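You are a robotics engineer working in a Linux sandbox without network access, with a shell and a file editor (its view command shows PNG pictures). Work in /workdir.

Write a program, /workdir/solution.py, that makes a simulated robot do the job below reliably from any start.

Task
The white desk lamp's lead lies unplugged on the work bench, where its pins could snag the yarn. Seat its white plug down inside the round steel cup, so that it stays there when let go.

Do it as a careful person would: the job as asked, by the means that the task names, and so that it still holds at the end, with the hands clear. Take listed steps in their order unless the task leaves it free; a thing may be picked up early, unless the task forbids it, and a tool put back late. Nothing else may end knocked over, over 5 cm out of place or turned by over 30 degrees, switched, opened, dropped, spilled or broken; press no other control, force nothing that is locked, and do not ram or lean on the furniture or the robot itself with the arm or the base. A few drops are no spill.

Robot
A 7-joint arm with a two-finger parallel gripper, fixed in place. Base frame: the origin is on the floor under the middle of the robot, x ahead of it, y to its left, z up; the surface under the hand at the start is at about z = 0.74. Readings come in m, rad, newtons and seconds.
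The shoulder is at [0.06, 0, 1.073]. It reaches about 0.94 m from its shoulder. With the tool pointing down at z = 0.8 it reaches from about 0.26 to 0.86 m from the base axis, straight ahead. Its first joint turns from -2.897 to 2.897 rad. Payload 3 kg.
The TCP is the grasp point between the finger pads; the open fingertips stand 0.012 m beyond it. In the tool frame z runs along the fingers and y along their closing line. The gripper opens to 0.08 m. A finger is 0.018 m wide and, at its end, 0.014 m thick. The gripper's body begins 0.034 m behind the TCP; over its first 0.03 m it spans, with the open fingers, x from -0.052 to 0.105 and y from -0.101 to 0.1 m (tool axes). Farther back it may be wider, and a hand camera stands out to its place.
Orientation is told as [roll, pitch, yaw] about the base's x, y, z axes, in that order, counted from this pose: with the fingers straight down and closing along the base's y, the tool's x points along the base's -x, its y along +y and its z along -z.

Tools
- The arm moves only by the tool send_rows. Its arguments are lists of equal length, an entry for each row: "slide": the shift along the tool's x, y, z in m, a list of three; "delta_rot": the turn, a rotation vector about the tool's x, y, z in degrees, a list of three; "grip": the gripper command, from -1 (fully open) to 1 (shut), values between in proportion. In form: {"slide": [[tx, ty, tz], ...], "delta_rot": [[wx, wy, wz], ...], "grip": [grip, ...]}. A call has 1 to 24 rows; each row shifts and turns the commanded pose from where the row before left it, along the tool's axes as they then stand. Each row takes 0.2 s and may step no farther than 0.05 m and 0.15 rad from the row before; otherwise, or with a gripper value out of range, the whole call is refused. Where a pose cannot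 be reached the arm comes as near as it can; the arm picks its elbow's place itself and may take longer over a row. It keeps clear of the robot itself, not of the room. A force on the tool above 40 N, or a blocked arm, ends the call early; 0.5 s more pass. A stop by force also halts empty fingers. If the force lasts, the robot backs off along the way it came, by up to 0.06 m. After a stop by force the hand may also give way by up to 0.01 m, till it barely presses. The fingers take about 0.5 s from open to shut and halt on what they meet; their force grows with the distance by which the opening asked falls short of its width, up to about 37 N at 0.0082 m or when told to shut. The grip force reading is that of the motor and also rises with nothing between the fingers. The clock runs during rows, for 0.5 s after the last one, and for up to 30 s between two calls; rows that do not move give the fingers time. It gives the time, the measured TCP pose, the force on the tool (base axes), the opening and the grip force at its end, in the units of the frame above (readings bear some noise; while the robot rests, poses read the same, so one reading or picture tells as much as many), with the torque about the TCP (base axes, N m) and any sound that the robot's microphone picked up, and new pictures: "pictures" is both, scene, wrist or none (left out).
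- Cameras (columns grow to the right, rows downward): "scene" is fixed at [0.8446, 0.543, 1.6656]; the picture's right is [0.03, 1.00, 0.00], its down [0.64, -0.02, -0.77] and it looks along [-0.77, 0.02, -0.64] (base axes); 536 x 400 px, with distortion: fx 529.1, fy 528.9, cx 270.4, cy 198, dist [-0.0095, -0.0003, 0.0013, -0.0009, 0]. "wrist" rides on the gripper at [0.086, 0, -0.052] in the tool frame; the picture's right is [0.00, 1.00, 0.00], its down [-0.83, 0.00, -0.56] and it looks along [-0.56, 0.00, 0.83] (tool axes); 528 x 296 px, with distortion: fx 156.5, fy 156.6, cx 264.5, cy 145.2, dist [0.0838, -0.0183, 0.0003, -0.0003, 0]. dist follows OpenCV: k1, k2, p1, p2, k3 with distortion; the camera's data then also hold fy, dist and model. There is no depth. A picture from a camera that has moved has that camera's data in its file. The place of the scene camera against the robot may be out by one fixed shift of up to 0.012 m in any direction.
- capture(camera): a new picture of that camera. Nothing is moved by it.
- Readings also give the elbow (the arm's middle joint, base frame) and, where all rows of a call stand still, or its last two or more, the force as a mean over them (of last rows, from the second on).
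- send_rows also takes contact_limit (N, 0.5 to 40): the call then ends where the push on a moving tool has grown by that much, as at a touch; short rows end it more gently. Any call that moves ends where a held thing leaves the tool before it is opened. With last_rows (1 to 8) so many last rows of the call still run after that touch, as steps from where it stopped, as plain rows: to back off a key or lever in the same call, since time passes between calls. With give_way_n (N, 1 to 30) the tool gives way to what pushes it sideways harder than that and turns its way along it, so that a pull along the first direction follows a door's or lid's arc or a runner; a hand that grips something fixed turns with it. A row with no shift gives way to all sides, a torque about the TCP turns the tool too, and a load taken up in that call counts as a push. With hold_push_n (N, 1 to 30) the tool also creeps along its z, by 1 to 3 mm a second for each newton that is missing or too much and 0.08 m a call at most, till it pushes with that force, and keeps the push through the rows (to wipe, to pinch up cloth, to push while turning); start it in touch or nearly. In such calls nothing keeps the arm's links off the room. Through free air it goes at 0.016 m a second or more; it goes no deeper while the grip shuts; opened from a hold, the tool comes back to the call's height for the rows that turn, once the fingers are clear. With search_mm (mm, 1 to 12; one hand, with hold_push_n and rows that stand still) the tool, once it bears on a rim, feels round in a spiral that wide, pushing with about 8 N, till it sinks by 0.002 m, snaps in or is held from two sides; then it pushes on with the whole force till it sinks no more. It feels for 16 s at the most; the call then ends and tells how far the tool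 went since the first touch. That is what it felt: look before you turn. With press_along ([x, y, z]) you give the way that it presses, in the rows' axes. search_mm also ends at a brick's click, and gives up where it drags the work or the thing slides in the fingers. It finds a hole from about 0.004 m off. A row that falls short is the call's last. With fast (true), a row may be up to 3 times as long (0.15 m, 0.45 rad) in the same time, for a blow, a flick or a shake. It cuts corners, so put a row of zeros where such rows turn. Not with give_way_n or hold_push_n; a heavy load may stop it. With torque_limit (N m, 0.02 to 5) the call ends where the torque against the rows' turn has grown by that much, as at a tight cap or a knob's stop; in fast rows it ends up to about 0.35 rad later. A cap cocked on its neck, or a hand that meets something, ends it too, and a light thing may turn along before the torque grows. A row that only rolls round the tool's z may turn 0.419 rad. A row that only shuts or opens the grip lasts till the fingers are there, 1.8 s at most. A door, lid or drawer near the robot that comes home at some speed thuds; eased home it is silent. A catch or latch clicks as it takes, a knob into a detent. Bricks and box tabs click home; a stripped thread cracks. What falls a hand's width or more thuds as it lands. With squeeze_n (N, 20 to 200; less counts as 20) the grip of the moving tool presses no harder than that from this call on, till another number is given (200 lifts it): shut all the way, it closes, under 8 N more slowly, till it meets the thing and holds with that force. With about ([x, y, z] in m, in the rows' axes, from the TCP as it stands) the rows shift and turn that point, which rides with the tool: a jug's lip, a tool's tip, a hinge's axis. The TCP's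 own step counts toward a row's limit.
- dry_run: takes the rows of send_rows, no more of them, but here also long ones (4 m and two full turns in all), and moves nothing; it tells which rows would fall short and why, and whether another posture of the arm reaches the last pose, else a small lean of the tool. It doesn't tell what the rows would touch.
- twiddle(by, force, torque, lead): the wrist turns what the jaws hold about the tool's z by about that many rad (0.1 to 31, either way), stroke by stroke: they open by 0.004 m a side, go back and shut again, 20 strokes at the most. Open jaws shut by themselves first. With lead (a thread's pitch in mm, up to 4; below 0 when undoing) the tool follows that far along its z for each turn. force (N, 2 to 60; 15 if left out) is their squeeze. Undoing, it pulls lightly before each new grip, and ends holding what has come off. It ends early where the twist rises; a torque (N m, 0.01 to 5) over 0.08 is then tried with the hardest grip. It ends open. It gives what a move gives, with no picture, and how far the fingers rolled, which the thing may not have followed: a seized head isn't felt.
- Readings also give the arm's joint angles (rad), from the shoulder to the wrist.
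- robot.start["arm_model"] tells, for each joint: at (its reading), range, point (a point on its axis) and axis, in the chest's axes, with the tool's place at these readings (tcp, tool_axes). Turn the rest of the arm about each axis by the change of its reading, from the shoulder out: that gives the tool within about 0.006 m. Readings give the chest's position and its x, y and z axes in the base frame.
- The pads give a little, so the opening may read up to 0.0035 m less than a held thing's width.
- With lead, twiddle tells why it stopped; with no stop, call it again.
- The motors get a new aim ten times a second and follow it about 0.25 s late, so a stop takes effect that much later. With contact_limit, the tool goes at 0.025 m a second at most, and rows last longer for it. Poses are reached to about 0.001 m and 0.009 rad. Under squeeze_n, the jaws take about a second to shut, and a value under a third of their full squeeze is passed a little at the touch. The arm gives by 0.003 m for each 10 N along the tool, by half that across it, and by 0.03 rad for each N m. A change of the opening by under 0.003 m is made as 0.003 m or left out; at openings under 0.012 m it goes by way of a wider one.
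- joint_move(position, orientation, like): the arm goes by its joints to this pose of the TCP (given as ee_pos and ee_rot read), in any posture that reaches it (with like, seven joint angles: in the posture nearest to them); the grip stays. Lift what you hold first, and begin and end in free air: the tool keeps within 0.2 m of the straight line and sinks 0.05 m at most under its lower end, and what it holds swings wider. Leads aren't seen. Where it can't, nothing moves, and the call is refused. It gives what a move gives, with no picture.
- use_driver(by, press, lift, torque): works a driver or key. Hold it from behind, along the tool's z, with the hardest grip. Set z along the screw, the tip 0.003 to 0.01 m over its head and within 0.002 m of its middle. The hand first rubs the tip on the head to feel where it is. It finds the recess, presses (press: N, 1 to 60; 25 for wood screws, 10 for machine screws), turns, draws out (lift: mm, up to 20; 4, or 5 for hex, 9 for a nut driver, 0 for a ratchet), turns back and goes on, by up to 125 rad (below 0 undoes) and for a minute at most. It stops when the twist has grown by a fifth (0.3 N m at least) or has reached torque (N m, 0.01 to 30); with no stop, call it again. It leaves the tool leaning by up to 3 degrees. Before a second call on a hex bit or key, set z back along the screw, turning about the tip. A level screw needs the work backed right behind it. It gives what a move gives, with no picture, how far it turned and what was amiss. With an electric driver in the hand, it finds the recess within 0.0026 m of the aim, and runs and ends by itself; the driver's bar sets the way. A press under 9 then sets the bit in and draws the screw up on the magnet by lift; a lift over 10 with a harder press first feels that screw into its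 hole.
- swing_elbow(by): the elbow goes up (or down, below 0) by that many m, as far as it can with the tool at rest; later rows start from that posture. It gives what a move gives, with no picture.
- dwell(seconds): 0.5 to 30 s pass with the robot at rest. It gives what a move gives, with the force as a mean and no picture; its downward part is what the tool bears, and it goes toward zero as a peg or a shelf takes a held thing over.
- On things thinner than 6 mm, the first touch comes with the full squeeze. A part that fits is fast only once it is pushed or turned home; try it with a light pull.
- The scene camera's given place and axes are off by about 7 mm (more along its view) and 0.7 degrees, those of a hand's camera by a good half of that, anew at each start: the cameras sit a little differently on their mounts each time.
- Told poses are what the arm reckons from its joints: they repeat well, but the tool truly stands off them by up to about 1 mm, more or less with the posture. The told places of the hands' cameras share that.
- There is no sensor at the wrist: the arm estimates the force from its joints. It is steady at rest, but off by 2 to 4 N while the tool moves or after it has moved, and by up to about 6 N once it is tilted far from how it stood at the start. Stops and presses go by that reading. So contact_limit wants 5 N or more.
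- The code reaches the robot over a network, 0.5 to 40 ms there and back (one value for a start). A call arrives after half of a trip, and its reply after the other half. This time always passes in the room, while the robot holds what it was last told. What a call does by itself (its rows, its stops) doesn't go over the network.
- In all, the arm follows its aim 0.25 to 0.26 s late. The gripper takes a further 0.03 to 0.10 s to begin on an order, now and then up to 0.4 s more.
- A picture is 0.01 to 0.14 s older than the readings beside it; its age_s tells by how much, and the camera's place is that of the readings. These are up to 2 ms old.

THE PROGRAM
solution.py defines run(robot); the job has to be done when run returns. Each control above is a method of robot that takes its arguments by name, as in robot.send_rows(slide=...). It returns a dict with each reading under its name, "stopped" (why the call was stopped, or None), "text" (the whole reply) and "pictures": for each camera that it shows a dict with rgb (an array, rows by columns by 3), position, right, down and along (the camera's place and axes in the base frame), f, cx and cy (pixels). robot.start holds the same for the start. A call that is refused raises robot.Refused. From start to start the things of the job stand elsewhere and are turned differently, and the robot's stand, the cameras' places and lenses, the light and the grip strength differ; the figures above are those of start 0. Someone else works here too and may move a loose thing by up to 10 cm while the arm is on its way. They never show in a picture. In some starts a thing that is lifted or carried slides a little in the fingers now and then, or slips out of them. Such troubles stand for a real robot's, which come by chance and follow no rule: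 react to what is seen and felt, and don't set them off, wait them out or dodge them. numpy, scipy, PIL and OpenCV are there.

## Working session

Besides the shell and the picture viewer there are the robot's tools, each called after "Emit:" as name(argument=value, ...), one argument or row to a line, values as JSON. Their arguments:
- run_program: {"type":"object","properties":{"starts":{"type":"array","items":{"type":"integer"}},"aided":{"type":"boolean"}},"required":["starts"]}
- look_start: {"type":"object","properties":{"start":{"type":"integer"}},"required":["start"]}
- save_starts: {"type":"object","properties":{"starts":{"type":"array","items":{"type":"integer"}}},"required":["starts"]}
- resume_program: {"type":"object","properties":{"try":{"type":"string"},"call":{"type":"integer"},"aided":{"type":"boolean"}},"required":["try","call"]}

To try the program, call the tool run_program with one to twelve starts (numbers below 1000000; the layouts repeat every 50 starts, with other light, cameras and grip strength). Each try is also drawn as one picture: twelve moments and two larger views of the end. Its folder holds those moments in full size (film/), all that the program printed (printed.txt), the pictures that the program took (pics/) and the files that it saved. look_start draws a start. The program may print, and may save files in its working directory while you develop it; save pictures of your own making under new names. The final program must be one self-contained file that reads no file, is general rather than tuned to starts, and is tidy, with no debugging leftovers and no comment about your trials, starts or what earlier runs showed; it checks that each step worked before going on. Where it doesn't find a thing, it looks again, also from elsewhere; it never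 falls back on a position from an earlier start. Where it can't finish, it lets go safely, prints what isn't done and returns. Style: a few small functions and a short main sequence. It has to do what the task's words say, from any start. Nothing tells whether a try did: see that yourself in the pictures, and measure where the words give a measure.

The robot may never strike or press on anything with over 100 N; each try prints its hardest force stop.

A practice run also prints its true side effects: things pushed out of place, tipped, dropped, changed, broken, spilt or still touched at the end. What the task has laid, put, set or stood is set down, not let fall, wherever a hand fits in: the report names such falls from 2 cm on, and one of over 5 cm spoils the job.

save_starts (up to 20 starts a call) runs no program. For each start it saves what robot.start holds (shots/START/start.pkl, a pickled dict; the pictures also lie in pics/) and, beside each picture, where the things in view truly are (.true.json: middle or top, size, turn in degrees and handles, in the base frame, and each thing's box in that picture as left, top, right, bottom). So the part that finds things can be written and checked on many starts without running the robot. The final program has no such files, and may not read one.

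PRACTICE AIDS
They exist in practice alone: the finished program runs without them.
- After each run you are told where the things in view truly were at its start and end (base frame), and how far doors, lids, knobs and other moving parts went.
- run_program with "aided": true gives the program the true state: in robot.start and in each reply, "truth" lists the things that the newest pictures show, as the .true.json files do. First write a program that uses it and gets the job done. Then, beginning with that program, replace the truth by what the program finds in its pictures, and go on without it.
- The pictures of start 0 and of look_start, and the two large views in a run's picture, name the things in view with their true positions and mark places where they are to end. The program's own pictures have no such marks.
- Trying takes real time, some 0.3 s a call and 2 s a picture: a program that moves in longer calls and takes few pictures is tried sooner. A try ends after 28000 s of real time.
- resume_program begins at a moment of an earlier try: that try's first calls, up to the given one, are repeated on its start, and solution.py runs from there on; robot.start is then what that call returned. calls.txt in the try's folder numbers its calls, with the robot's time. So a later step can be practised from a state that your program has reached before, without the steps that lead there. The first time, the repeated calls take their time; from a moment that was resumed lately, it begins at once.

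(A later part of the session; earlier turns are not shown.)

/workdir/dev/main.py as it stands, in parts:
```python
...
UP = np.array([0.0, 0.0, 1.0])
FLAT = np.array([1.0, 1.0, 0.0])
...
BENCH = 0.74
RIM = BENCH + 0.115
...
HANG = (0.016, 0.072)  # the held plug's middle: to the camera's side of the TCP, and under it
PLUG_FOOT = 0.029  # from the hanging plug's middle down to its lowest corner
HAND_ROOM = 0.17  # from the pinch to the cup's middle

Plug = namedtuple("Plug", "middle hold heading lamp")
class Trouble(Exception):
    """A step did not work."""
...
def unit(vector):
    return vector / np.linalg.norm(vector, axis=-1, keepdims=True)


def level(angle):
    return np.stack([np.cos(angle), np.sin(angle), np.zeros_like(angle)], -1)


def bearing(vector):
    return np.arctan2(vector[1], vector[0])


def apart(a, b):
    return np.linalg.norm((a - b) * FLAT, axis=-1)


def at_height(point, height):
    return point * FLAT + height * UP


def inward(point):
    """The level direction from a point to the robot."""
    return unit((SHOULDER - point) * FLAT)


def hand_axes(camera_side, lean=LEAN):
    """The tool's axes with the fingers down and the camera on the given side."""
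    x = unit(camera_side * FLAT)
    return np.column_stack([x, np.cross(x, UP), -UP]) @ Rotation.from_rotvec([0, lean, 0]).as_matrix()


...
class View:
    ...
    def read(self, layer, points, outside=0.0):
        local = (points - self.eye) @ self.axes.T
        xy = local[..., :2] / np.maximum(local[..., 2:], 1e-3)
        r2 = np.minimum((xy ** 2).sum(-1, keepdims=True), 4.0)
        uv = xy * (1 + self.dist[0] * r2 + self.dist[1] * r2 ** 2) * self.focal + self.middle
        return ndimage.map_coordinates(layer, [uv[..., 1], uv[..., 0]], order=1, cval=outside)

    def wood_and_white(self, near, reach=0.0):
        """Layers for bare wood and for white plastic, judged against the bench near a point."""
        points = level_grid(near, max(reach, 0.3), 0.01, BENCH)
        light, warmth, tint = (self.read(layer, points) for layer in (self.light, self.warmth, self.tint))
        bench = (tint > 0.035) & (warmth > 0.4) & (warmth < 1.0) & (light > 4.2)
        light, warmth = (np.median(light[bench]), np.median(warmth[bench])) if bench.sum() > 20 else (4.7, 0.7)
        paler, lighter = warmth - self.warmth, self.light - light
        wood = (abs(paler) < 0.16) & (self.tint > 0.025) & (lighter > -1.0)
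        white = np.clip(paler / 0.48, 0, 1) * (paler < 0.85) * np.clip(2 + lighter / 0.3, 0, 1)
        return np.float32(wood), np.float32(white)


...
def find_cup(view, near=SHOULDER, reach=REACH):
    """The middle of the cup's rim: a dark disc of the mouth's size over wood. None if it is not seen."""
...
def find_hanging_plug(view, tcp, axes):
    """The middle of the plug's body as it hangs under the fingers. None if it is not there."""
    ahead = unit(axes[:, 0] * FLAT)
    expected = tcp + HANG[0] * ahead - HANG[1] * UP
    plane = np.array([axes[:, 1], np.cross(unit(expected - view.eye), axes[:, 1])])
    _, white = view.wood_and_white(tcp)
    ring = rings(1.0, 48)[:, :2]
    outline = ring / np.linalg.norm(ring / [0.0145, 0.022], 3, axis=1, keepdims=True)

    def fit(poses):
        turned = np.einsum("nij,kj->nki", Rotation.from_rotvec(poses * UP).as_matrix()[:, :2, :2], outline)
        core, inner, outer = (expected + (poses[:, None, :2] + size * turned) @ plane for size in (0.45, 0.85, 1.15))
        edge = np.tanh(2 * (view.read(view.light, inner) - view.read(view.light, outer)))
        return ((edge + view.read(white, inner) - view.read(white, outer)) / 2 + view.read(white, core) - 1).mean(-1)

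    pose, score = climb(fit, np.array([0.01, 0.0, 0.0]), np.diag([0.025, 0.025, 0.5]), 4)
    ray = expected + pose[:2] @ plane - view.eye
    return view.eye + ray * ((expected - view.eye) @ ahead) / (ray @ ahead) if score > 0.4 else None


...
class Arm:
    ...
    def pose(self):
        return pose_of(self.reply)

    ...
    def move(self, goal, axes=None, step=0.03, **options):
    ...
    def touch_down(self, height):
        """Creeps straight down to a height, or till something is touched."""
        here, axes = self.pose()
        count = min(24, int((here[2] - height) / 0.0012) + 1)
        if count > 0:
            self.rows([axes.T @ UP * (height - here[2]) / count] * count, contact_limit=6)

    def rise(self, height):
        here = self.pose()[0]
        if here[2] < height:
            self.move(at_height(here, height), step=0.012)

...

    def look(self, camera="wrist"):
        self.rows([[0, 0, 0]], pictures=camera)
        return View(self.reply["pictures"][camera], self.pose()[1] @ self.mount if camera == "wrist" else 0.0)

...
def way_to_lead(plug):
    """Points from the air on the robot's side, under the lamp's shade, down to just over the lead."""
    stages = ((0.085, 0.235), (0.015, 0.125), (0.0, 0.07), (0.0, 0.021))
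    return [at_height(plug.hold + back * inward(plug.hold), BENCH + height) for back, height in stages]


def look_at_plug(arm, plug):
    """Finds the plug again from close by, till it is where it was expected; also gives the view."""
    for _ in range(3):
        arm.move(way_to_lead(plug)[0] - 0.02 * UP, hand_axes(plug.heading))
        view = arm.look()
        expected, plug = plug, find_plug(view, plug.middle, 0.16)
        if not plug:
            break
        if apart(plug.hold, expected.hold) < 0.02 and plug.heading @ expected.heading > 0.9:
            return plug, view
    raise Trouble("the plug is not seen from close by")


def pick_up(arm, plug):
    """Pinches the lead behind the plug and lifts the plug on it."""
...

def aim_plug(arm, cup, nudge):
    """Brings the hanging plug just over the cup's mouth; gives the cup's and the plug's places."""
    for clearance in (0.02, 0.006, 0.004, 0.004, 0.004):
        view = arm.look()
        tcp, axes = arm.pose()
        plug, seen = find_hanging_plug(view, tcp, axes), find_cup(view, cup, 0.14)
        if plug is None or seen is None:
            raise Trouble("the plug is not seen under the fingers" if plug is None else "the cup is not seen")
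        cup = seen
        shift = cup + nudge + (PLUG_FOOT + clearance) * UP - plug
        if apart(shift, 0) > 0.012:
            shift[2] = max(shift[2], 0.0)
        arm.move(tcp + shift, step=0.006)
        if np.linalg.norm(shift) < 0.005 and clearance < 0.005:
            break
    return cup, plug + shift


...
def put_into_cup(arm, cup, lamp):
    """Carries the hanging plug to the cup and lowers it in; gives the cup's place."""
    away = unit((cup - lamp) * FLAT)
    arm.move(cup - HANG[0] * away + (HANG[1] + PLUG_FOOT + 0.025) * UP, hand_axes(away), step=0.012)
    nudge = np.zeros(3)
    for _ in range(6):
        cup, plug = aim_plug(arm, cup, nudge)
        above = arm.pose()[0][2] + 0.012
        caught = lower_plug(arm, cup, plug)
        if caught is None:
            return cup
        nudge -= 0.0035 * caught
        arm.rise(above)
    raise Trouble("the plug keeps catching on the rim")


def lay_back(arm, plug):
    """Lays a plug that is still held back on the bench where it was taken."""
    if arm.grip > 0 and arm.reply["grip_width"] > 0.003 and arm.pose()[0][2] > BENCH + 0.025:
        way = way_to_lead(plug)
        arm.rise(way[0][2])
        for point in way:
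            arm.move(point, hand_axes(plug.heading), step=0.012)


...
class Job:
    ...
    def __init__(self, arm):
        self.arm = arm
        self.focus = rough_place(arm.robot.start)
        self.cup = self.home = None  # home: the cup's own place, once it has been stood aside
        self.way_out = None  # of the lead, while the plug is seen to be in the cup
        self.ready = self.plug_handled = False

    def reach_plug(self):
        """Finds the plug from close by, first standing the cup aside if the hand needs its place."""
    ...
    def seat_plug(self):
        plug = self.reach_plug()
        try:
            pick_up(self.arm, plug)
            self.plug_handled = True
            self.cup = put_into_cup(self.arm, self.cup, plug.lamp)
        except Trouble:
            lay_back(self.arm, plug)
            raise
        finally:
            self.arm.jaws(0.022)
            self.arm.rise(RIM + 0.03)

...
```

```bash
cd /workdir && cat tmp/hg4.py | head -60; python3 - <<'E'
p='dev/main.py'; s=open(p).read()
def rep(a,b):
    global s
    assert s.count(a)==1,(s.count(a),a)
    s=s.replace(a,b)
rep('''HAND_ROOM = 0.17  # from the pinch to the cup's middle
''','''CARRY = RIM + HANG[1] + PLUG_FOOT + 0.025  # the TCP's height at which the plug clears the cup
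HAND_ROOM = 0.17  # from the pinch to the cup's middle
BOW = 0.6  # turn of the hand over the cup, so that slack lead lies in one bow towards the bench's middle
''')
rep('''    def wood_and_white(self, near, reach=0.0):
        """Layers for bare wood and for white plastic, judged against the bench near a point."""''',
'''    def wood_and_white(self, near, reach=0.0, shade=0.6):
        """Layers for bare wood and for white plastic (up to shade darker), judged against the bench near a point."""''')
rep("np.clip(2 + lighter / 0.3, 0, 1)","np.clip((lighter + shade) / 0.3, 0, 1)")
rep('''    _, white = view.wood_and_white(tcp)
''','''    _, white = view.wood_and_white(tcp, shade=0.85)
''')
rep('''        return ((edge + view.read(white, inner) - view.read(white, outer)) / 2 + view.read(white, core) - 1).mean(-1)
''','''        return (np.maximum(edge, view.read(white, inner) - view.read(white, outer)) + view.read(white, core) - 1).mean(-1)
''')
rep("if score > 0.4 else None","if score > 0.55 else None")
rep('''    for _ in range(3):
        arm.move(way_to_lead(plug)[0] - 0.02 * UP, hand_axes(plug.heading))
''','''    for _ in range(3):
        if plug.heading @ inward(plug.hold) < -0.75:
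            raise Trouble("the wrist does not turn as far as the plug points")
        arm.move(way_to_lead(plug)[0] - 0.02 * UP, hand_axes(plug.heading))
''')
rep('''def aim_plug(arm, cup, nudge):
    """Brings the hanging plug just over the cup's mouth; gives the cup's and the plug's places."""
    for clearance in (0.02, 0.006, 0.004, 0.004, 0.004):
        view = arm.look()
        tcp, axes = arm.pose()
        plug, seen = find_hanging_plug(view, tcp, axes), find_cup(view, cup, 0.14)
        if plug is None or seen is None:
            raise Trouble("the plug is not seen under the fingers" if plug is None else "the cup is not seen")
        cup = seen
        shift = cup + nudge + (PLUG_FOOT + clearance) * UP - plug
        if apart(shift, 0) > 0.012:
            shift[2] = max(shift[2], 0.0)
        arm.move(tcp + shift, step=0.006)
''','''def look_under_hand(arm, cup, facing):
    """Finds the cup and the hanging plug; if need be with the hand drawn back and turned."""
    start = at_height(arm.pose()[0], CARRY)
    for back, turn in ((0.0, 0.0), (0.04, -0.3), (0.08, 0.3)):
        if back:
            arm.move(start - back * level(facing), hand_axes(level(facing + turn)), step=0.012)
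        view = arm.look()
        if not arm.holds():
            raise Trouble("the lead has slipped out of the jaws")
        rim, plug = find_cup(view, cup, 0.14), find_hanging_plug(view, *arm.pose())
        if rim is not None and plug is not None:
            return rim, plug
    raise Trouble("the plug is not seen under the fingers" if plug is None else "the cup is not seen")


def aim_plug(arm, cup, facing, nudge):
    """Brings the hanging plug just over the cup's mouth; gives the cup's and the plug's places."""
    for clearance in (0.02, 0.006, 0.004, 0.004, 0.004):
        cup, plug = look_under_hand(arm, cup, facing)
        shift = cup + nudge + (PLUG_FOOT + clearance) * UP - plug
        if apart(shift, 0) > 0.012:
            shift[2] = max(shift[2], 0.0)
        arm.move(arm.pose()[0] + shift, step=0.006)
''')
rep('''    away = unit((cup - lamp) * FLAT)
    arm.move(cup - HANG[0] * away + (HANG[1] + PLUG_FOOT + 0.025) * UP, hand_axes(away), step=0.012)
    nudge = np.zeros(3)
    for _ in range(6):
        cup, plug = aim_plug(arm, cup, nudge)
''','''    facing = bearing(cup - lamp) + BOW
    arm.move(at_height(cup - HANG[0] * level(facing), CARRY), hand_axes(level(facing)), step=0.012)
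    nudge = np.zeros(3)
    for _ in range(6):
        cup, plug = aim_plug(arm, cup, facing, nudge)
''')
rep('''def lay_back(arm, plug):
    """Lays a plug that is still held back on the bench where it was taken."""
    if arm.grip > 0 and arm.reply["grip_width"] > 0.003 and arm.pose()[0][2] > BENCH + 0.025:
        way = way_to_lead(plug)
        arm.rise(way[0][2])
        for point in way:
            arm.move(point, hand_axes(plug.heading), step=0.012)
''','''def set_down(arm, cup, lamp):
    """Lowers a plug that still hangs from the fingers onto the bench, clear of the cup."""
    if apart(arm.pose()[0], cup) < HAND_ROOM:
        away = unit((cup - lamp) * FLAT)
        arm.rise(CARRY)
        arm.move(at_height(cup - 0.1 * away, CARRY), hand_axes(away, 0.0), step=0.012)
    arm.touch_down(BENCH + HANG[1] + PLUG_FOOT)
''')
rep('''    def look(self, camera="wrist"):''','''    def holds(self):
        return self.grip > 0.9 and self.reply["grip_width"] > 0.003

    def look(self, camera="wrist"):''')
rep('''        self.way_out = None  # of the lead, while the plug is seen to be in the cup
''','''        self.lamp = None  # a point towards the lamp
        self.way_out = None  # of the lead, while the plug is seen to be in the cup
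''')
rep('''        plug = self.reach_plug()
        try:
            pick_up(self.arm, plug)
            self.plug_handled = True
            self.cup = put_into_cup(self.arm, self.cup, plug.lamp)
        except Trouble:
            lay_back(self.arm, plug)
            raise
''','''        plug = self.reach_plug()
        self.lamp = self.lamp if self.plug_handled else plug.lamp
        try:
            pick_up(self.arm, plug)
            self.plug_handled = True
            self.cup = put_into_cup(self.arm, self.cup, self.lamp)
        except Trouble:
            if self.arm.holds():
                set_down(self.arm, self.cup, self.lamp)
            raise
''')
open(p,'w').write(s)
E
cat dev/main.py dev/debug.py > solution.py && python3 -c "import ast;ast.parse(open('solution.py').read())" && awk 'length>120' dev/main.py
```

```text
import sys,glob,pickle,os; sys.path[:0]=['/workdir/dev']
import numpy as np
from main import *
from multiprocessing import Pool
np.set_printoptions(precision=2,suppress=True,linewidth=200)
def layers(self,near):
    points = level_grid(near, 0.3, 0.01, BENCH)
    light, warmth, tint = (self.read(layer, points) for layer in (self.light, self.warmth, self.tint))
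    bench = (tint > 0.035) & (warmth > 0.4) & (warmth < 1.0) & (light > 4.2)
    light, warmth = (np.median(light[bench]), np.median(warmth[bench])) if bench.sum() > 20 else (4.7, 0.7)
    return warmth - self.warmth, self.light - light
def finder(view,tcp,axes,dark,mode,wcore=1.0):
    ahead = unit(axes[:, 0] * FLAT)
    expected = tcp + HANG[0] * ahead - HANG[1] * UP
    plane = np.array([axes[:, 1], np.cross(unit(expected - view.eye), axes[:, 1])])
    paler,lighter=layers(view,tcp)
    white = np.float32(np.clip(paler / 0.48, 0, 1) * (paler < 0.85) * np.clip((lighter+dark) / 0.3, 0, 1))
    ring = rings(1.0, 48)[:, :2]
    outline = ring / np.linalg.norm(ring / [0.0145, 0.022], 3, axis=1, keepdims=True)
    def fit(poses):
        turned = np.einsum("nij,kj->nki", Rotation.from_rotvec(poses * UP).as_matrix()[:, :2, :2], outline)
        core, inner, outer = (expected + (poses[:, None, :2] + size * turned) @ plane for size in (0.45, 0.85, 1.15))
        edge = np.tanh(2 * (view.read(view.light, inner) - view.read(view.light, outer)))
        step=view.read(white, inner) - view.read(white, outer)
        c=(view.read(white, core) - 1)*wcore
        if mode=='signed': return ((edge+step)/2+c).mean(-1)
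        if mode=='abs': return ((abs(edge)+step)/2+c).mean(-1)
        if mode=='none': return (step+c).mean(-1)
        if mode=='max': return (np.maximum(edge,step)+c).mean(-1)
    pose, score = climb(fit, np.array([0.01, 0.0, 0.0]), np.diag([0.025, 0.025, 0.5]), 4)
    ray = expected + pose[:2] @ plane - view.eye
    return view.eye + ray * ((expected - view.eye) @ ahead) / (ray @ ahead),score
V=[(0.6,'signed'),(0.8,'signed'),(0.8,'none'),(0.9,'none'),(1.0,'none'),(0.8,'max'),(0.9,'max'),(0.8,'abs')]
def one(f):
    out=[]
    L=pickle.load(open(f,'rb'))
    for i,e in enumerate(L):
        if 'wrist' not in e.get('pictures',{}) or 'mount' not in e: continue
        tcp,ax=pose_of(e); B=np.column_stack([unit(ax[:,0]*FLAT),ax[:,1],UP])
        t=e['truth'].get('desk lamp plug',{}).get('centre')
        pos=e['tag'] in('aim_plug','lower_plug') and t is not None and t[2]>0.82
        if not pos and e['tag'] not in('look_into_cup','look_at_cup'): continue
        v=View(e['pictures']['wrist'],ax@e['mount']); r=[finder(v,tcp,ax,*k) for k in V]
        out.append((f[14:-8],i,e['tag'] if pos else 'neg',t and t[2],np.array([[*((p-t)@B*1000 if pos else np.zeros(3)),s] for p,s in r])))
    return out
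if __name__=='__main__':
    fs=sorted(glob.glob('/workdir/runs/02[13568]*/log.pkl')+glob.glob('/workdir/runs/03[03-9]*/log.pkl'))
    R=sum(Pool(os.cpu_count()).map(one,fs),[]); pickle.dump(R,open('/workdir/tmp/hg4.pkl','wb'))
    for tag in('aim_plug','lower_plug','neg'):
        A=np.array([r[4] for r in R if r[2]==tag]); print(tag,len(A))
        for k,v in enumerate(V):
            a=A[:,k]; print('  ',v,'score pct',np.percentile(a[:,3],[0,2,10,50,98,100]),'lat',np.percentile(a[:,1],[0,5,50,95,100]),'z',np.percentile(a[:,2],[0,5,50,95,100]))
                best = Plug(middle, lead[k], unit(lead[k - 3] - lead[k + 2]), lead[-1] + 0.2 * unit(lead[-1] - lead[-4]))
        return (np.maximum(edge, view.read(white, inner) - view.read(white, outer)) + view.read(white, core) - 1).mean(-1)
```

```bash
cd /workdir && python3 - <<'E'
p='dev/main.py'; s=open(p).read()
def rep(a,b):
    global s
    assert s.count(a)==1,(s.count(a),a)
    s=s.replace(a,b)
rep('''                best = Plug(middle, lead[k], unit(lead[k - 3] - lead[k + 2]), lead[-1] + 0.2 * unit(lead[-1] - lead[-4]))
''','''                lamp = lead[-1] + 0.2 * unit(lead[-1] - lead[-4])
                best = Plug(middle, lead[k], unit(lead[k - 3] - lead[k + 2]), lamp)
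''')
rep('''        return (np.maximum(edge, view.read(white, inner) - view.read(white, outer)) + view.read(white, core) - 1).mean(-1)
''','''        edge = np.maximum(edge, view.read(white, inner) - view.read(white, outer))
        return (edge + view.read(white, core) - 1).mean(-1)
''')
rep("    if apart(arm.pose()[0], cup) < HAND_ROOM:\n        away","    if apart(arm.pose()[0], cup) < 0.15:\n        away")
open(p,'w').write(s)
E
cat dev/main.py dev/debug.py > solution.py && python3 -c "import ast;ast.parse(open('solution.py').read())" && awk 'length>120' dev/main.py
```

```text
(no output)
```

Emit:
run_program(
  starts=[0,27,52,58,64,100,3,6,9,57],
  aided=true,
)

```text
start 0: the program ran to its end; ended at 119 s after 86 calls; force stops 0; side effects: none; picture: runs/034_start0/film.png
truly, at the start (base frame, m): desk lamp plug middle [0.11, 0.739, 0.761], turned 1.0 degrees; steel cup top [0.145, 0.645, 0.744], turned -174.0 degrees
truly, at the end (base frame, m): desk lamp plug middle [0.149, 0.646, 0.794], turned 125.0 degrees; steel cup middle [0.144, 0.641, 0.798], turned -175.0 degrees; desk lamp cord middle [0.133, 0.765, 0.781]; desk lamp middle [0.026, 0.893, 0.968], turned -80.0 degrees; desk lamp switch middle [0.105, 0.859, 0.762], slid to -0.0 (shut 0.0, open 0.002); yarn scale tare button middle [-0.085, 0.884, 0.759], slid to -0.0 (shut 0.0, open 0.002); woven sample middle [-0.148, 0.727, 0.741], its own corners [[-0.256, 0.621, 0.742], [-0.039, 0.626, 0.741], [-0.043, 0.826, 0.741], [-0.26, 0.821, 0.741]], 100% lying open
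truly, parts that move: yarn scale tare button slides from 0 (shut) to 2 (open) mm: -0 at the start, -0 to -0 on the way, -0 at the end; desk lamp switch slides from 0 (shut) to 2 (open) mm: -0 at the start, -0 to -0 on the way, -0 at the end
The plug is seated in the cup.

start 27: the program ran to its end; ended at 102 s after 74 calls; force stops 0; side effects: none; picture: runs/034_start27/film.png
truly, at the start (base frame, m): desk lamp plug middle [0.06, 0.784, 0.761], turned 2.0 degrees
truly, at the end (base frame, m): desk lamp plug middle [0.077, 0.631, 0.792], turned 129.0 degrees; steel cup middle [0.073, 0.625, 0.798], turned -37.0 degrees; desk lamp cord middle [0.077, 0.781, 0.782]; desk lamp switch middle [0.056, 0.906, 0.762], slid to -0.0 (shut 0.0, open 0.002); desk lamp middle [-0.017, 0.951, 0.968], turned -89.0 degrees; woven sample middle [-0.198, 0.777, 0.741], its own corners [[-0.306, 0.671, 0.742], [-0.089, 0.676, 0.741], [-0.093, 0.876, 0.741], [-0.31, 0.871, 0.741]], 100% lying open; yarn scale tare button middle [-0.135, 0.934, 0.759], slid to -0.0 (shut 0.0, open 0.002)
truly, parts that move: yarn scale tare button slides from 0 (shut) to 2 (open) mm: -0 at the start, -0 to -0 on the way, -0 at the end; desk lamp switch slides from 0 (shut) to 2 (open) mm: -0 at the start, -0 to -0 on the way, -0 at the end
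The plug is seated in the cup.

start 52: the program ran to its end; ended at 120 s after 86 calls; force stops 0; side effects: none; picture: runs/034_start52/film.png
truly, at the start (base frame, m): desk lamp plug middle [0.11, 0.834, 0.761], turned 2.0 degrees; steel cup top [0.148, 0.725, 0.744], turned -165.0 degrees
truly, at the end (base frame, m): desk lamp plug middle [0.151, 0.722, 0.793], turned 128.0 degrees; steel cup top [0.146, 0.716, 0.744], turned -169.0 degrees; steel cup middle [0.146, 0.716, 0.798], turned -169.0 degrees; desk lamp cord middle [0.131, 0.853, 0.781]; desk lamp middle [0.018, 0.986, 0.968], turned -78.0 degrees; desk lamp switch middle [0.098, 0.955, 0.762], slid to -0.0 (shut 0.0, open 0.002); woven sample middle [-0.148, 0.827, 0.741], its own corners [[-0.256, 0.721, 0.742], [-0.039, 0.726, 0.741], [-0.043, 0.926, 0.741], [-0.26, 0.921, 0.741]], 100% lying open; yarn scale tare button middle [-0.085, 0.984, 0.759], slid to -0.0 (shut 0.0, open 0.002)
truly, parts that move: yarn scale tare button slides from 0 (shut) to 2 (open) mm: -0 at the start, -0 to -0 on the way, -0 at the end; desk lamp switch slides from 0 (shut) to 2 (open) mm: -0 at the start, -0 to -0 on the way, -0 at the end; tool drawer slides from 0 (shut) to 300 (open) mm: 0 at the start, 0 to 0 on the way, 0 at the end
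The plug is seated in the cup.

start 58: the program ran to its end; ended at 101 s after 73 calls; force stops 0; side effects: none; picture: runs/034_start58/film.png
truly, at the start (base frame, m): desk lamp plug middle [0.11, 0.784, 0.761], turned 2.0 degrees; steel cup middle [0.152, 0.613, 0.798], turned -81.0 degrees
truly, at the end (base frame, m): desk lamp plug middle [0.153, 0.62, 0.791], turned 136.0 degrees; steel cup middle [0.15, 0.613, 0.798], turned -81.0 degrees; desk lamp cord middle [0.131, 0.76, 0.783]; desk lamp switch middle [0.101, 0.897, 0.762], slid to -0.0 (shut 0.0, open 0.002); desk lamp middle [0.039, 0.957, 0.968], turned -101.0 degrees; woven sample middle [-0.148, 0.777, 0.741], its own corners [[-0.256, 0.671, 0.742], [-0.039, 0.676, 0.741], [-0.043, 0.876, 0.741], [-0.26, 0.871, 0.741]], 100% lying open; yarn scale tare button middle [-0.085, 0.934, 0.759], slid to -0.0 (shut 0.0, open 0.002)
truly, parts that move: yarn scale tare button slides from 0 (shut) to 2 (open) mm: -0 at the start, -0 to -0 on the way, -0 at the end; desk lamp switch slides from 0 (shut) to 2 (open) mm: -0 at the start, -0 to -0 on the way, -0 at the end
The plug is seated in the cup.

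start 64: the program ran to its end; ended at 76 s after 58 calls; force stops 0; side effects: none; picture: runs/034_start64/film.png
truly, at the start (base frame, m): desk lamp plug middle [0.06, 0.734, 0.761], turned 2.0 degrees
truly, at the end (base frame, m): desk lamp plug middle [0.046, 0.512, 0.788], turned 112.0 degrees; steel cup middle [0.04, 0.508, 0.798], turned -50.0 degrees; desk lamp cord middle [0.081, 0.697, 0.783]; desk lamp switch middle [0.057, 0.856, 0.762], slid to -0.0 (shut 0.0, open 0.002); woven sample middle [-0.198, 0.727, 0.741], its own corners [[-0.306, 0.621, 0.742], [-0.089, 0.626, 0.741], [-0.093, 0.826, 0.741], [-0.31, 0.821, 0.741]], 100% lying open; desk lamp middle [-0.018, 0.898, 0.968], turned -86.0 degrees; yarn scale tare button middle [-0.135, 0.884, 0.759], slid to -0.0 (shut 0.0, open 0.002); pencil middle [-0.335, 0.7, 0.744], turned 88.0 degrees
truly, parts that move: yarn scale tare button slides from 0 (shut) to 2 (open) mm: -0 at the start, -0 to -0 on the way, -0 at the end; desk lamp switch slides from 0 (shut) to 2 (open) mm: -0 at the start, -0 to -0 on the way, -0 at the end
The plug is seated in the cup.

start 100: the program ran to its end; ended at 113 s after 76 calls; force stops 0; side effects: none; picture: runs/034_start100/film.png
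truly, at the start (base frame, m): desk lamp plug middle [0.11, 0.739, 0.761], turned 1.0 degrees; steel cup top [0.145, 0.645, 0.744], turned -174.0 degrees
truly, at the end (base frame, m): desk lamp plug middle [0.15, 0.647, 0.793], turned 129.0 degrees; steel cup middle [0.146, 0.642, 0.798], turned -175.0 degrees; desk lamp cord middle [0.118, 0.744, 0.783]; desk lamp middle [0.032, 0.904, 0.968], turned -104.0 degrees; desk lamp switch middle [0.09, 0.84, 0.762], slid to -0.0 (shut 0.0, open 0.002); yarn scale tare button middle [-0.085, 0.884, 0.759], slid to -0.0 (shut 0.0, open 0.002); woven sample middle [-0.148, 0.727, 0.741], its own corners [[-0.256, 0.621, 0.742], [-0.039, 0.626, 0.741], [-0.043, 0.826, 0.741], [-0.26, 0.821, 0.741]], 100% lying open
truly, parts that move: yarn scale tare button slides from 0 (shut) to 2 (open) mm: -0 at the start, -0 to -0 on the way, -0 at the end; desk lamp switch slides from 0 (shut) to 2 (open) mm: -0 at the start, -0 to -0 on the way, -0 at the end
The plug is seated in the cup.

start 3: the program ran to its end; ended at 53 s after 41 calls; force stops 0; side effects: none; picture: runs/034_start3/film.png
truly, at the start (base frame, m): desk lamp plug middle [0.11, 0.734, 0.761], turned 2.0 degrees; steel cup top [0.056, 0.536, 0.744], turned -136.0 degrees; steel cup middle [0.056, 0.536, 0.798], turned -136.0 degrees
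truly, at the end (base frame, m): desk lamp plug middle [0.062, 0.54, 0.788], turned 109.0 degrees; steel cup top [0.056, 0.536, 0.744], turned -136.0 degrees; steel cup middle [0.056, 0.536, 0.798], turned -136.0 degrees; desk lamp cord middle [0.108, 0.719, 0.782]; woven sample middle [-0.148, 0.727, 0.741], its own corners [[-0.256, 0.621, 0.742], [-0.039, 0.626, 0.741], [-0.043, 0.826, 0.741], [-0.26, 0.821, 0.741]], 100% lying open; desk lamp switch middle [0.099, 0.856, 0.762], slid to -0.0 (shut 0.0, open 0.002); desk lamp middle [0.02, 0.89, 0.968], turned -80.0 degrees; pencil middle [-0.285, 0.7, 0.744], turned 88.0 degrees; tool drawer middle [-0.232, 0.536, 0.626], slid to 0.0 (shut 0.0, open 0.3)
truly, parts that move: desk lamp switch slides from 0 (shut) to 2 (open) mm: -0 at the start, -0 to -0 on the way, -0 at the end; yarn scale tare button slides from 0 (shut) to 2 (open) mm: -0 at the start, -0 to -0 on the way, -0 at the end; tool drawer slides from 0 (shut) to 300 (open) mm: 0 at the start, 0 to 0 on the way, 0 at the end
The plug is seated in the cup.

start 6: the program ran to its end; ended at 57 s after 42 calls; force stops 0; side effects: none; picture: runs/034_start6/film.png
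truly, at the start (base frame, m): desk lamp plug middle [0.632, 0.477, 0.761], turned -43.0 degrees; steel cup top [0.283, 0.564, 0.744], turned 84.0 degrees; steel cup middle [0.283, 0.564, 0.798], turned 84.0 degrees; old warp slip middle [0.24, 0.771, 0.74], its own corners [[0.171, 0.795, 0.74], [0.252, 0.698, 0.74], [0.31, 0.747, 0.74], [0.229, 0.844, 0.74]], 100% lying open; pencil middle [0.329, 0.732, 0.744], turned 43.0 degrees
truly, at the end (base frame, m): desk lamp plug middle [0.288, 0.56, 0.787], turned 39.0 degrees; steel cup top [0.283, 0.565, 0.744], turned 84.0 degrees; steel cup middle [0.283, 0.565, 0.798], turned 84.0 degrees; pencil middle [0.329, 0.732, 0.744], turned 43.0 degrees; desk lamp cord middle [0.476, 0.549, 0.784]; woven sample middle [0.445, 0.654, 0.741], its own corners [[0.293, 0.656, 0.742], [0.45, 0.506, 0.741], [0.589, 0.65, 0.741], [0.432, 0.8, 0.741]], 100% lying open; old warp slip middle [0.24, 0.771, 0.74], its own corners [[0.171, 0.795, 0.74], [0.252, 0.698, 0.74], [0.31, 0.747, 0.74], [0.229, 0.844, 0.74]], 100% lying open; warp card middle [0.134, 0.87, 0.74], turned -41.0 degrees; yarn scale tare button middle [0.6, 0.721, 0.759], slid to -0.0 (shut 0.0, open 0.002); desk lamp switch middle [0.657, 0.589, 0.762], slid to -0.0 (shut 0.0, open 0.002); desk lamp middle [0.709, 0.657, 0.968], turned 176.0 degrees; ball winder crank middle [0.474, 0.948, 0.769], turned to -0.0 degrees (shut 0.0, open 360.0); yarn scale middle [0.622, 0.82, 0.749], turned -45.0 degrees; leftover yarn middle [0.336, 0.995, 0.757]
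truly, parts that move: yarn scale tare button slides from 0 (shut) to 2 (open) mm: -0 at the start, -0 to -0 on the way, -0 at the end; desk lamp switch slides from 0 (shut) to 2 (open) mm: -0 at the start, -0 to -0 on the way, -0 at the end; ball winder crank turns from 0 (shut) to 360 (open) degrees: -0 at the start, -0 to -0 on the way, -0 at the end
The plug is seated in the cup.

start 9: the program ran to its end; ended at 55 s after 39 calls; force stops 0; side effects: none; picture: runs/034_start9/film.png
truly, at the start (base frame, m): desk lamp plug middle [0.597, 0.513, 0.761], turned -43.0 degrees; steel cup middle [0.269, 0.45, 0.798], turned 105.0 degrees
truly, at the end (base frame, m): desk lamp plug middle [0.275, 0.448, 0.788], turned 53.0 degrees; steel cup middle [0.269, 0.45, 0.798], turned 104.0 degrees; desk lamp cord middle [0.455, 0.504, 0.784]; woven sample middle [0.409, 0.69, 0.741], its own corners [[0.258, 0.691, 0.742], [0.415, 0.542, 0.741], [0.554, 0.686, 0.741], [0.396, 0.835, 0.741]], 100% lying open; pencil middle [0.293, 0.767, 0.744], turned 43.0 degrees; tool drawer middle [0.215, 0.614, 0.626], slid to 0.0 (shut 0.0, open 0.3); old warp slip middle [0.205, 0.806, 0.74], its own corners [[0.135, 0.83, 0.74], [0.216, 0.733, 0.74], [0.275, 0.782, 0.74], [0.193, 0.879, 0.74]], 100% lying open; desk lamp switch middle [0.631, 0.612, 0.762], slid to -0.0 (shut 0.0, open 0.002); yarn scale tare button middle [0.565, 0.756, 0.759], slid to -0.0 (shut 0.0, open 0.002); desk lamp middle [0.668, 0.689, 0.968], turned -173.0 degrees
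truly, parts that move: yarn scale tare button slides from 0 (shut) to 2 (open) mm: -0 at the start, -0 to -0 on the way, -0 at the end; desk lamp switch slides from 0 (shut) to 2 (open) mm: -0 at the start, -0 to -0 on the way, -0 at the end; tool drawer slides from 0 (shut) to 300 (open) mm: 0 at the start, 0 to 0 on the way, 0 at the end
The plug is seated in the cup.

start 57: the program ran to its end; ended at 53 s after 41 calls; force stops 0; side effects: none; picture: runs/034_start57/film.png
truly, at the start (base frame, m): desk lamp plug middle [0.16, 0.834, 0.761], turned 2.0 degrees; steel cup top [0.067, 0.629, 0.744], turned -5.0 degrees
truly, at the end (base frame, m): desk lamp plug middle [0.073, 0.632, 0.789], turned 99.0 degrees; steel cup top [0.067, 0.629, 0.744], turned -5.0 degrees; steel cup middle [0.067, 0.629, 0.798], turned -5.0 degrees; desk lamp cord middle [0.141, 0.805, 0.783]; woven sample middle [-0.098, 0.827, 0.741], its own corners [[-0.206, 0.721, 0.742], [0.011, 0.726, 0.741], [0.007, 0.926, 0.741], [-0.21, 0.921, 0.741]], 100% lying open; desk lamp switch middle [0.149, 0.953, 0.762], slid to -0.0 (shut 0.0, open 0.002); desk lamp middle [0.08, 1.003, 0.968], turned -93.0 degrees; yarn scale tare button middle [-0.035, 0.984, 0.759], slid to -0.0 (shut 0.0, open 0.002); pencil middle [-0.235, 0.8, 0.744], turned 88.0 degrees
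truly, parts that move: yarn scale tare button slides from 0 (shut) to 2 (open) mm: -0 at the start, -0 to -0 on the way, -0 at the end; desk lamp switch slides from 0 (shut) to 2 (open) mm: -0 at the start, -0 to -0 on the way, -0 at the end
The plug is seated in the cup.
```

```bash
cd /workdir && grep -c . runs/034*/dbg.txt; grep -H -E '>>>|!|None' runs/034*/dbg.txt | grep -v '^.*#' | cut -c1-220; python3 tmp/ret.py 034; head -20 runs/034_start64/dbg.txt
```

```text
runs/034_start0/dbg.txt:56
runs/034_start100/dbg.txt:56
runs/034_start27/dbg.txt:56
runs/034_start3/dbg.txt:39
runs/034_start52/dbg.txt:58
runs/034_start57/dbg.txt:39
runs/034_start58/dbg.txt:54
runs/034_start6/dbg.txt:39
runs/034_start64/dbg.txt:49
runs/034_start9/dbg.txt:36
runs/034_start0/dbg.txt:     find_plug None
runs/034_start0/dbg.txt:     find_cup None
runs/034_start0/dbg.txt:    ! touch_down pick_up t 60.0 [0.1476, 0.6885, 0.7543] F [3.2, -1.1, 1.6] w 0.0239 stopped in row 8: the force on the tool changed by as much as was aske 
runs/034_start0/dbg.txt:>>> The plug is seated in the cup.
runs/034_start100/dbg.txt:     find_plug None
runs/034_start100/dbg.txt:     find_plug None
runs/034_start100/dbg.txt:     find_cup None
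runs/034_start100/dbg.txt:    ! touch_down pick_up t 50.4 [0.1482, 0.6873, 0.754] F [-0.4, -1.7, 0.0] w 0.0239 stopped in row 9: the force on the tool changed by as much as was aske 
runs/034_start100/dbg.txt:>>> The plug is seated in the cup.
runs/034_start27/dbg.txt:     find_plug None
runs/034_start27/dbg.txt:     find_cup None
runs/034_start27/dbg.txt:    ! touch_down pick_up t 44.4 [0.0987, 0.7355, 0.7528] F [-0.8, -0.7, -0.7] w 0.0244 stopped in row 8: the force on the tool changed by as much as was aske 
runs/034_start27/dbg.txt:>>> The plug is seated in the cup.
runs/034_start3/dbg.txt:     find_cup None
runs/034_start3/dbg.txt:    ! touch_down pick_up t 18.3 [0.1468, 0.6868, 0.7534] F [0.1, -0.3, 0.5] w 0.0245 stopped in row 9: the force on the tool changed by as much as was aske 
runs/034_start3/dbg.txt:>>> The plug is seated in the cup.
runs/034_start52/dbg.txt:     find_plug None
runs/034_start52/dbg.txt:    ! touch_down shift_cup t 38.9 [0.129, 0.6036, 0.8444] F [-0.5, -0.4, 2.1] w 0.0687 stopped in row 4: the force on the tool changed by as much as was aske 
runs/034_start52/dbg.txt:     find_cup None
runs/034_start52/dbg.txt:    ! touch_down pick_up t 61.2 [0.1477, 0.7861, 0.7536] F [0.0, 0.9, 2.6] w 0.0235 stopped in row 9: the force on the tool changed by as much as was aske 
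runs/034_start52/dbg.txt:    ! touch_down shift_cup t 110.8 [0.1486, 0.724, 0.8443] F [-0.7, -2.0, 2.4] w 0.0689 stopped in row 4: the force on the tool changed by as much as was aske 
runs/034_start52/dbg.txt:>>> The plug is seated in the cup.
runs/034_start57/dbg.txt:     find_cup None
runs/034_start57/dbg.txt:    ! touch_down pick_up t 18.1 [0.1997, 0.7871, 0.7543] F [2.4, -0.9, 1.0] w 0.0243 stopped in row 9: the force on the tool changed by as much as was aske 
runs/034_start57/dbg.txt:>>> The plug is seated in the cup.
runs/034_start58/dbg.txt:     find_cup None
runs/034_start58/dbg.txt:    ! touch_down pick_up t 43.5 [0.1473, 0.7379, 0.7537] F [-1.4, 2.2, 1.1] w 0.0238 stopped in row 9: the force on the tool changed by as much as was aske 
runs/034_start58/dbg.txt:>>> The plug is seated in the cup.
runs/034_start6/dbg.txt:     find_cup None
runs/034_start6/dbg.txt:    ! touch_down pick_up t 18.1 [0.6246, 0.4165, 0.7541] F [-0.2, 0.4, 0.7] w 0.0239 stopped in row 9: the force on the tool changed by as much as was aske 
runs/034_start6/dbg.txt:>>> The plug is seated in the cup.
runs/034_start64/dbg.txt:    ! touch_down shift_cup t 19.7 [0.041, 0.5091, 0.8404] F [-2.0, 0.8, 0.8] w 0.0696 stopped in row 5: the force on the tool changed by as much as was aske 
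runs/034_start64/dbg.txt:     find_cup None
runs/034_start64/dbg.txt:    ! touch_down pick_up t 41.4 [0.0966, 0.6883, 0.7539] F [0.0, -0.1, 1.1] w 0.0241 stopped in row 9: the force on the tool changed by as much as was aske 
runs/034_start64/dbg.txt:>>> The plug is seated in the cup.
runs/034_start9/dbg.txt:     find_cup None
runs/034_start9/dbg.txt:    ! touch_down pick_up t 18.1 [0.5901, 0.453, 0.7543] F [-0.5, 0.3, 1.2] w 0.0243 stopped in row 9: the force on the tool changed by as much as was aske 
runs/034_start9/dbg.txt:>>> The plug is seated in the cup.
034_start0 carry 133 mm at 81 lamp at 93 outward 83 way out ['75', '68'] end off mm [-1. -4.] tilt 0 plug z 0.794 turned -1 2
034_start100 carry 205 mm at 85 lamp at 95 outward 81 way out ['78', '68'] end off mm [ 1. -3.] tilt 0 plug z 0.793 turned -1 2
034_start27 carry 81 mm at 91 lamp at 93 outward 89 way out ['75', '70'] end off mm [ 1. -3.] tilt 0 plug z 0.792 turned 0 2
034_start52 carry 116 mm at 81 lamp at 95 outward 84 way out ['80', '72'] end off mm [-2. -9.] tilt 0 plug z 0.793 turned -4 2
034_start58 carry 114 mm at 80 lamp at 94 outward 82 way out ['82', '78'] end off mm [-2.  0.] tilt 0 plug z 0.791 turned 0 2
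#0 start t=0.0 tcp [0.3738, 0.3142, 1.1647] plug [0.06, 0.734, 0.761] 15 cup None None
     find_plug err mm [2.1 1.6 5. ]
     find_cup [0.0518 0.542  0.855 ]
#1 get_ready t=3.6 tcp [0.0615, 0.4357, 1.0798] plug [0.06, 0.734, 0.761] 15 cup [0.041 0.539 0.798] 0
#2 survey t=5.2 tcp [0.0615, 0.4357, 1.0798] plug [0.06, 0.734, 0.761] 15 cup [0.041 0.539 0.798] 0
     find_cup err mm [ 0.1 -0.8]
     find_plug err mm [-1.   1.1  5. ]
#3 look_at_cup t=9.1 tcp [0.0422, 0.5088, 0.9656] plug [0.06, 0.734, 0.761] 15 cup [0.041 0.539 0.798] 0
     find_cup err mm [ 0.4 -0.6]
#4 shift_cup t=11.0 tcp [0.042, 0.5264, 0.9] plug [0.06, 0.734, 0.761] 15 cup [0.041 0.539 0.798] 0
     find_cup err mm [1.  0.8]
    ! touch_down shift_cup t 19.7 [0.041, 0.5091, 0.8404] F [-2.0, 0.8, 0.8] w 0.0696 stopped in row 5: the force on the tool changed by as much as was aske 
#5 look_at_cup t=26.7 tcp [0.0418, 0.4782, 0.9652] plug [0.06, 0.734, 0.761] 15 cup [0.041 0.509 0.798] 0
     find_cup err mm [ 0.1 -0.8]
#6 survey t=28.9 tcp [0.0595, 0.4357, 1.08] plug [0.06, 0.734, 0.761] 15 cup [0.041 0.509 0.798] 0
     find_cup err mm [-0.6 -0.6]
     find_plug err mm [-0.6  0.4  5. ]
#7 look_at_plug t=33.1 tcp [0.0944, 0.6051, 0.9556] plug [0.06, 0.734, 0.761] 15 cup [0.041 0.509 0.798] 0
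     find_plug err mm [-0.1  2.4  5. ]
     find_cup None
```

```bash
cd /workdir && head -32 runs/034_start100/dbg.txt; cat tmp/spot.py; cat tmp/vi.py
```

```text
#0 start t=0.0 tcp [-0.214, 0.5106, 1.1672] plug [0.11, 0.739, 0.761] 4 cup [0.145 0.645 0.744] None
     find_plug None
     find_cup err mm [ -7.5 -15. ]
#1 get_ready t=5.4 tcp [0.1044, 0.3576, 1.0801] plug [0.11, 0.739, 0.761] 4 cup [0.145 0.645 0.798] 0
#2 survey t=7.0 tcp [0.1035, 0.357, 1.0802] plug [0.11, 0.739, 0.761] 4 cup [0.145 0.645 0.798] 0
     find_cup err mm [ 1.4 -3.4]
     find_plug None
#3 survey t=8.6 tcp [0.1035, 0.357, 1.0802] plug [0.11, 0.739, 0.761] 4 cup [0.145 0.645 0.798] 0
     find_plug err mm [-14.9 -20.2   5. ]
#4 look_at_cup t=12.8 tcp [0.143, 0.6116, 0.9644] plug [0.11, 0.739, 0.761] 4 cup [0.145 0.645 0.798] 0
     find_cup err mm [-0.9 -1.3]
#5 shift_cup t=14.7 tcp [0.1426, 0.6319, 0.8998] plug [0.11, 0.739, 0.761] 4 cup [0.145 0.645 0.798] 0
     find_cup err mm [-0.9 -0.2]
#6 look_at_cup t=35.7 tcp [0.123, 0.4116, 0.9648] plug [0.11, 0.734, 0.761] 15 cup [0.127 0.44  0.798] 0
     find_cup err mm [-1.5 -0.9]
#7 survey t=38.0 tcp [0.0804, 0.4195, 1.0801] plug [0.11, 0.734, 0.761] 15 cup [0.127 0.44  0.798] 0
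     find_cup err mm [-0.9 -1.6]
     find_plug err mm [ 0.5 -2.9  5. ]
#8 look_at_plug t=41.9 tcp [0.1383, 0.6025, 0.9542] plug [0.11, 0.734, 0.761] 15 cup [0.127 0.44  0.798] 0
     find_plug err mm [-0.5  0.4  5. ]
     find_cup None
    ! touch_down pick_up t 50.4 [0.1482, 0.6873, 0.754] F [-0.4, -1.7, 0.0] w 0.0239 stopped in row 9: the force on the tool changed by as much as was aske 
#9 look_under_hand t=63.4 tcp [0.1203, 0.4538, 0.9806] plug [0.126, 0.438, 0.909] 86 cup [0.127 0.44  0.798] 0
     find_cup err mm [-2.  -0.2]
     find_hanging_plug err mm [-10.3  -3.1  -3. ]
#10 look_under_hand t=65.2 tcp [0.1297, 0.458, 0.9791] plug [0.131, 0.44, 0.908] 82 cup [0.127 0.44  0.798] 0
     find_cup err mm [-1.8 -0.2]
     find_hanging_plug err mm [-10.2  -2.6  -2.2]
#11 look_under_hand t=67.2 tcp [0.1338, 0.4607, 0.963] plug [0.133, 0.442, 0.892] 81 cup [0.127 0.44  0.798] 0
     find_cup err mm [-1.2 -1. ]
     find_hanging_plug err mm [-10.5  -2.8  -1.1]
#12 lower_plug t=70.1 tcp [0.1375, 0.4605, 0.9467] plug [0.136, 0.441, 0.876] 80 cup [0.127 0.44  0.798] 0
import sys,glob,pickle,importlib,cv2,numpy as np
sys.path.insert(0,'/workdir/dev'); import main as M
from main import *
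def free_spot2(view, cup, plug):
    wood, _ = view.wood_and_white(cup)
    spots = level_grid(cup, 0.3, 0.01, BENCH).reshape(-1, 3)
    bare = view.read(wood, spots[:, None] + rings([0.015, 0.04, 0.06], 20)).mean(-1) > 0.95
    ok = bare & ~crowds(spots, plug, 0.015)
    sp = spots[ok]
    cost=apart(sp, plug.lamp) + 0.1*apart(sp, cup) + 0.4*apart(sp, SHOULDER)
    return at_height(sp[np.argmin(cost)], RIM), sp
def uv(view,p):
    l=(p-view.eye)@view.axes.T; xy=l[...,:2]/l[...,2:]; r2=(xy**2).sum(-1,keepdims=True)
    return (xy*(1+view.dist[0]*r2+view.dist[1]*r2**2)*view.focal+view.middle)
ims=[]
for d in sorted(glob.glob('/workdir/runs/028_start*')+['/workdir/runs/026_start100','/workdir/runs/025_start2']):
    L=pickle.load(open(d+'/log.pkl','rb'))
    e=[e for e in L if e['tag']=='survey'][0]
    tcp,axes=pose_of(e); v=View(e['pictures']['wrist'],axes@e['mount'])
    cup=find_cup(v); plug=find_plug(v,least_score=0.1) or find_plug(View(L[0]['pictures']['scene']))
    if plug is None: plug=find_plug(View([e for e in L if 'scene' in e['pictures']][-1]['pictures']['scene']))
    if plug is None: print(d,'none'); continue
    old=free_spot(v,cup,plug); new,sp=free_spot2(v,cup,plug)
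    r=lambda p: np.round((p-plug.middle)[:2],3)
    print(d[14:],'cup',r(cup),'hold',r(plug.hold),'lamp',r(plug.lamp),'old',r(old),'new',r(new))
    im=cv2.resize(e['pictures']['wrist']['rgb'][...,::-1].copy(),None,fx=1,fy=1)
    for p in uv(v,sp): cv2.circle(im,tuple(np.int32(p)),0,(0,255,0),-1)
    for p,c in ((old,(0,0,255)),(new,(255,0,0)),(plug.lamp,(255,255,0)),(plug.hold,(255,0,255))): cv2.circle(im,tuple(np.int32(uv(v,at_height(p,BENCH)))),3,c,-1)
    cv2.putText(im,d[14:],(3,16),0,.55,(0,255,0),2); ims.append(im)
while len(ims)%3: ims.append(ims[0]*0)
cv2.imwrite('/workdir/tmp/v.png',np.vstack([np.hstack(ims[i:i+3]) for i in range(0,len(ims),3)]))
import sys,pickle,cv2,numpy as np
# usage: vi.py cols scale run:i,j,k run:i,j
c=int(sys.argv[1]); sc=float(sys.argv[2]); ims=[]
for a in sys.argv[3:]:
    run,idx=a.split(':'); L=pickle.load(open(f'/workdir/runs/{run}/log.pkl','rb'))
    for i in idx.split(','):
        e=L[int(i)]; im=e['pictures']['wrist']['rgb'][...,::-1].copy(); im=cv2.resize(im,None,fx=sc,fy=sc,interpolation=cv2.INTER_CUBIC)
        cv2.putText(im,run[9:]+' #'+i+' '+e['tag'],(3,16),0,.55,(0,255,0),2); ims.append(im)
while len(ims)%c: ims.append(ims[0]*0)
cv2.imwrite('/workdir/tmp/v.png',np.vstack([np.hstack(ims[i:i+c]) for i in range(0,len(ims),c)]))
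```

```bash
cd /workdir && cat > dev/exp9.py <<'E'

_fh=find_hanging_plug; _n=[0]
def find_hanging_plug(*a):
    _n[0]+=1
    return None if _n[0]<=3 else _fh(*a)
E
cat dev/main.py dev/debug.py dev/exp9.py > solution.py
```

```text
(no output)
```

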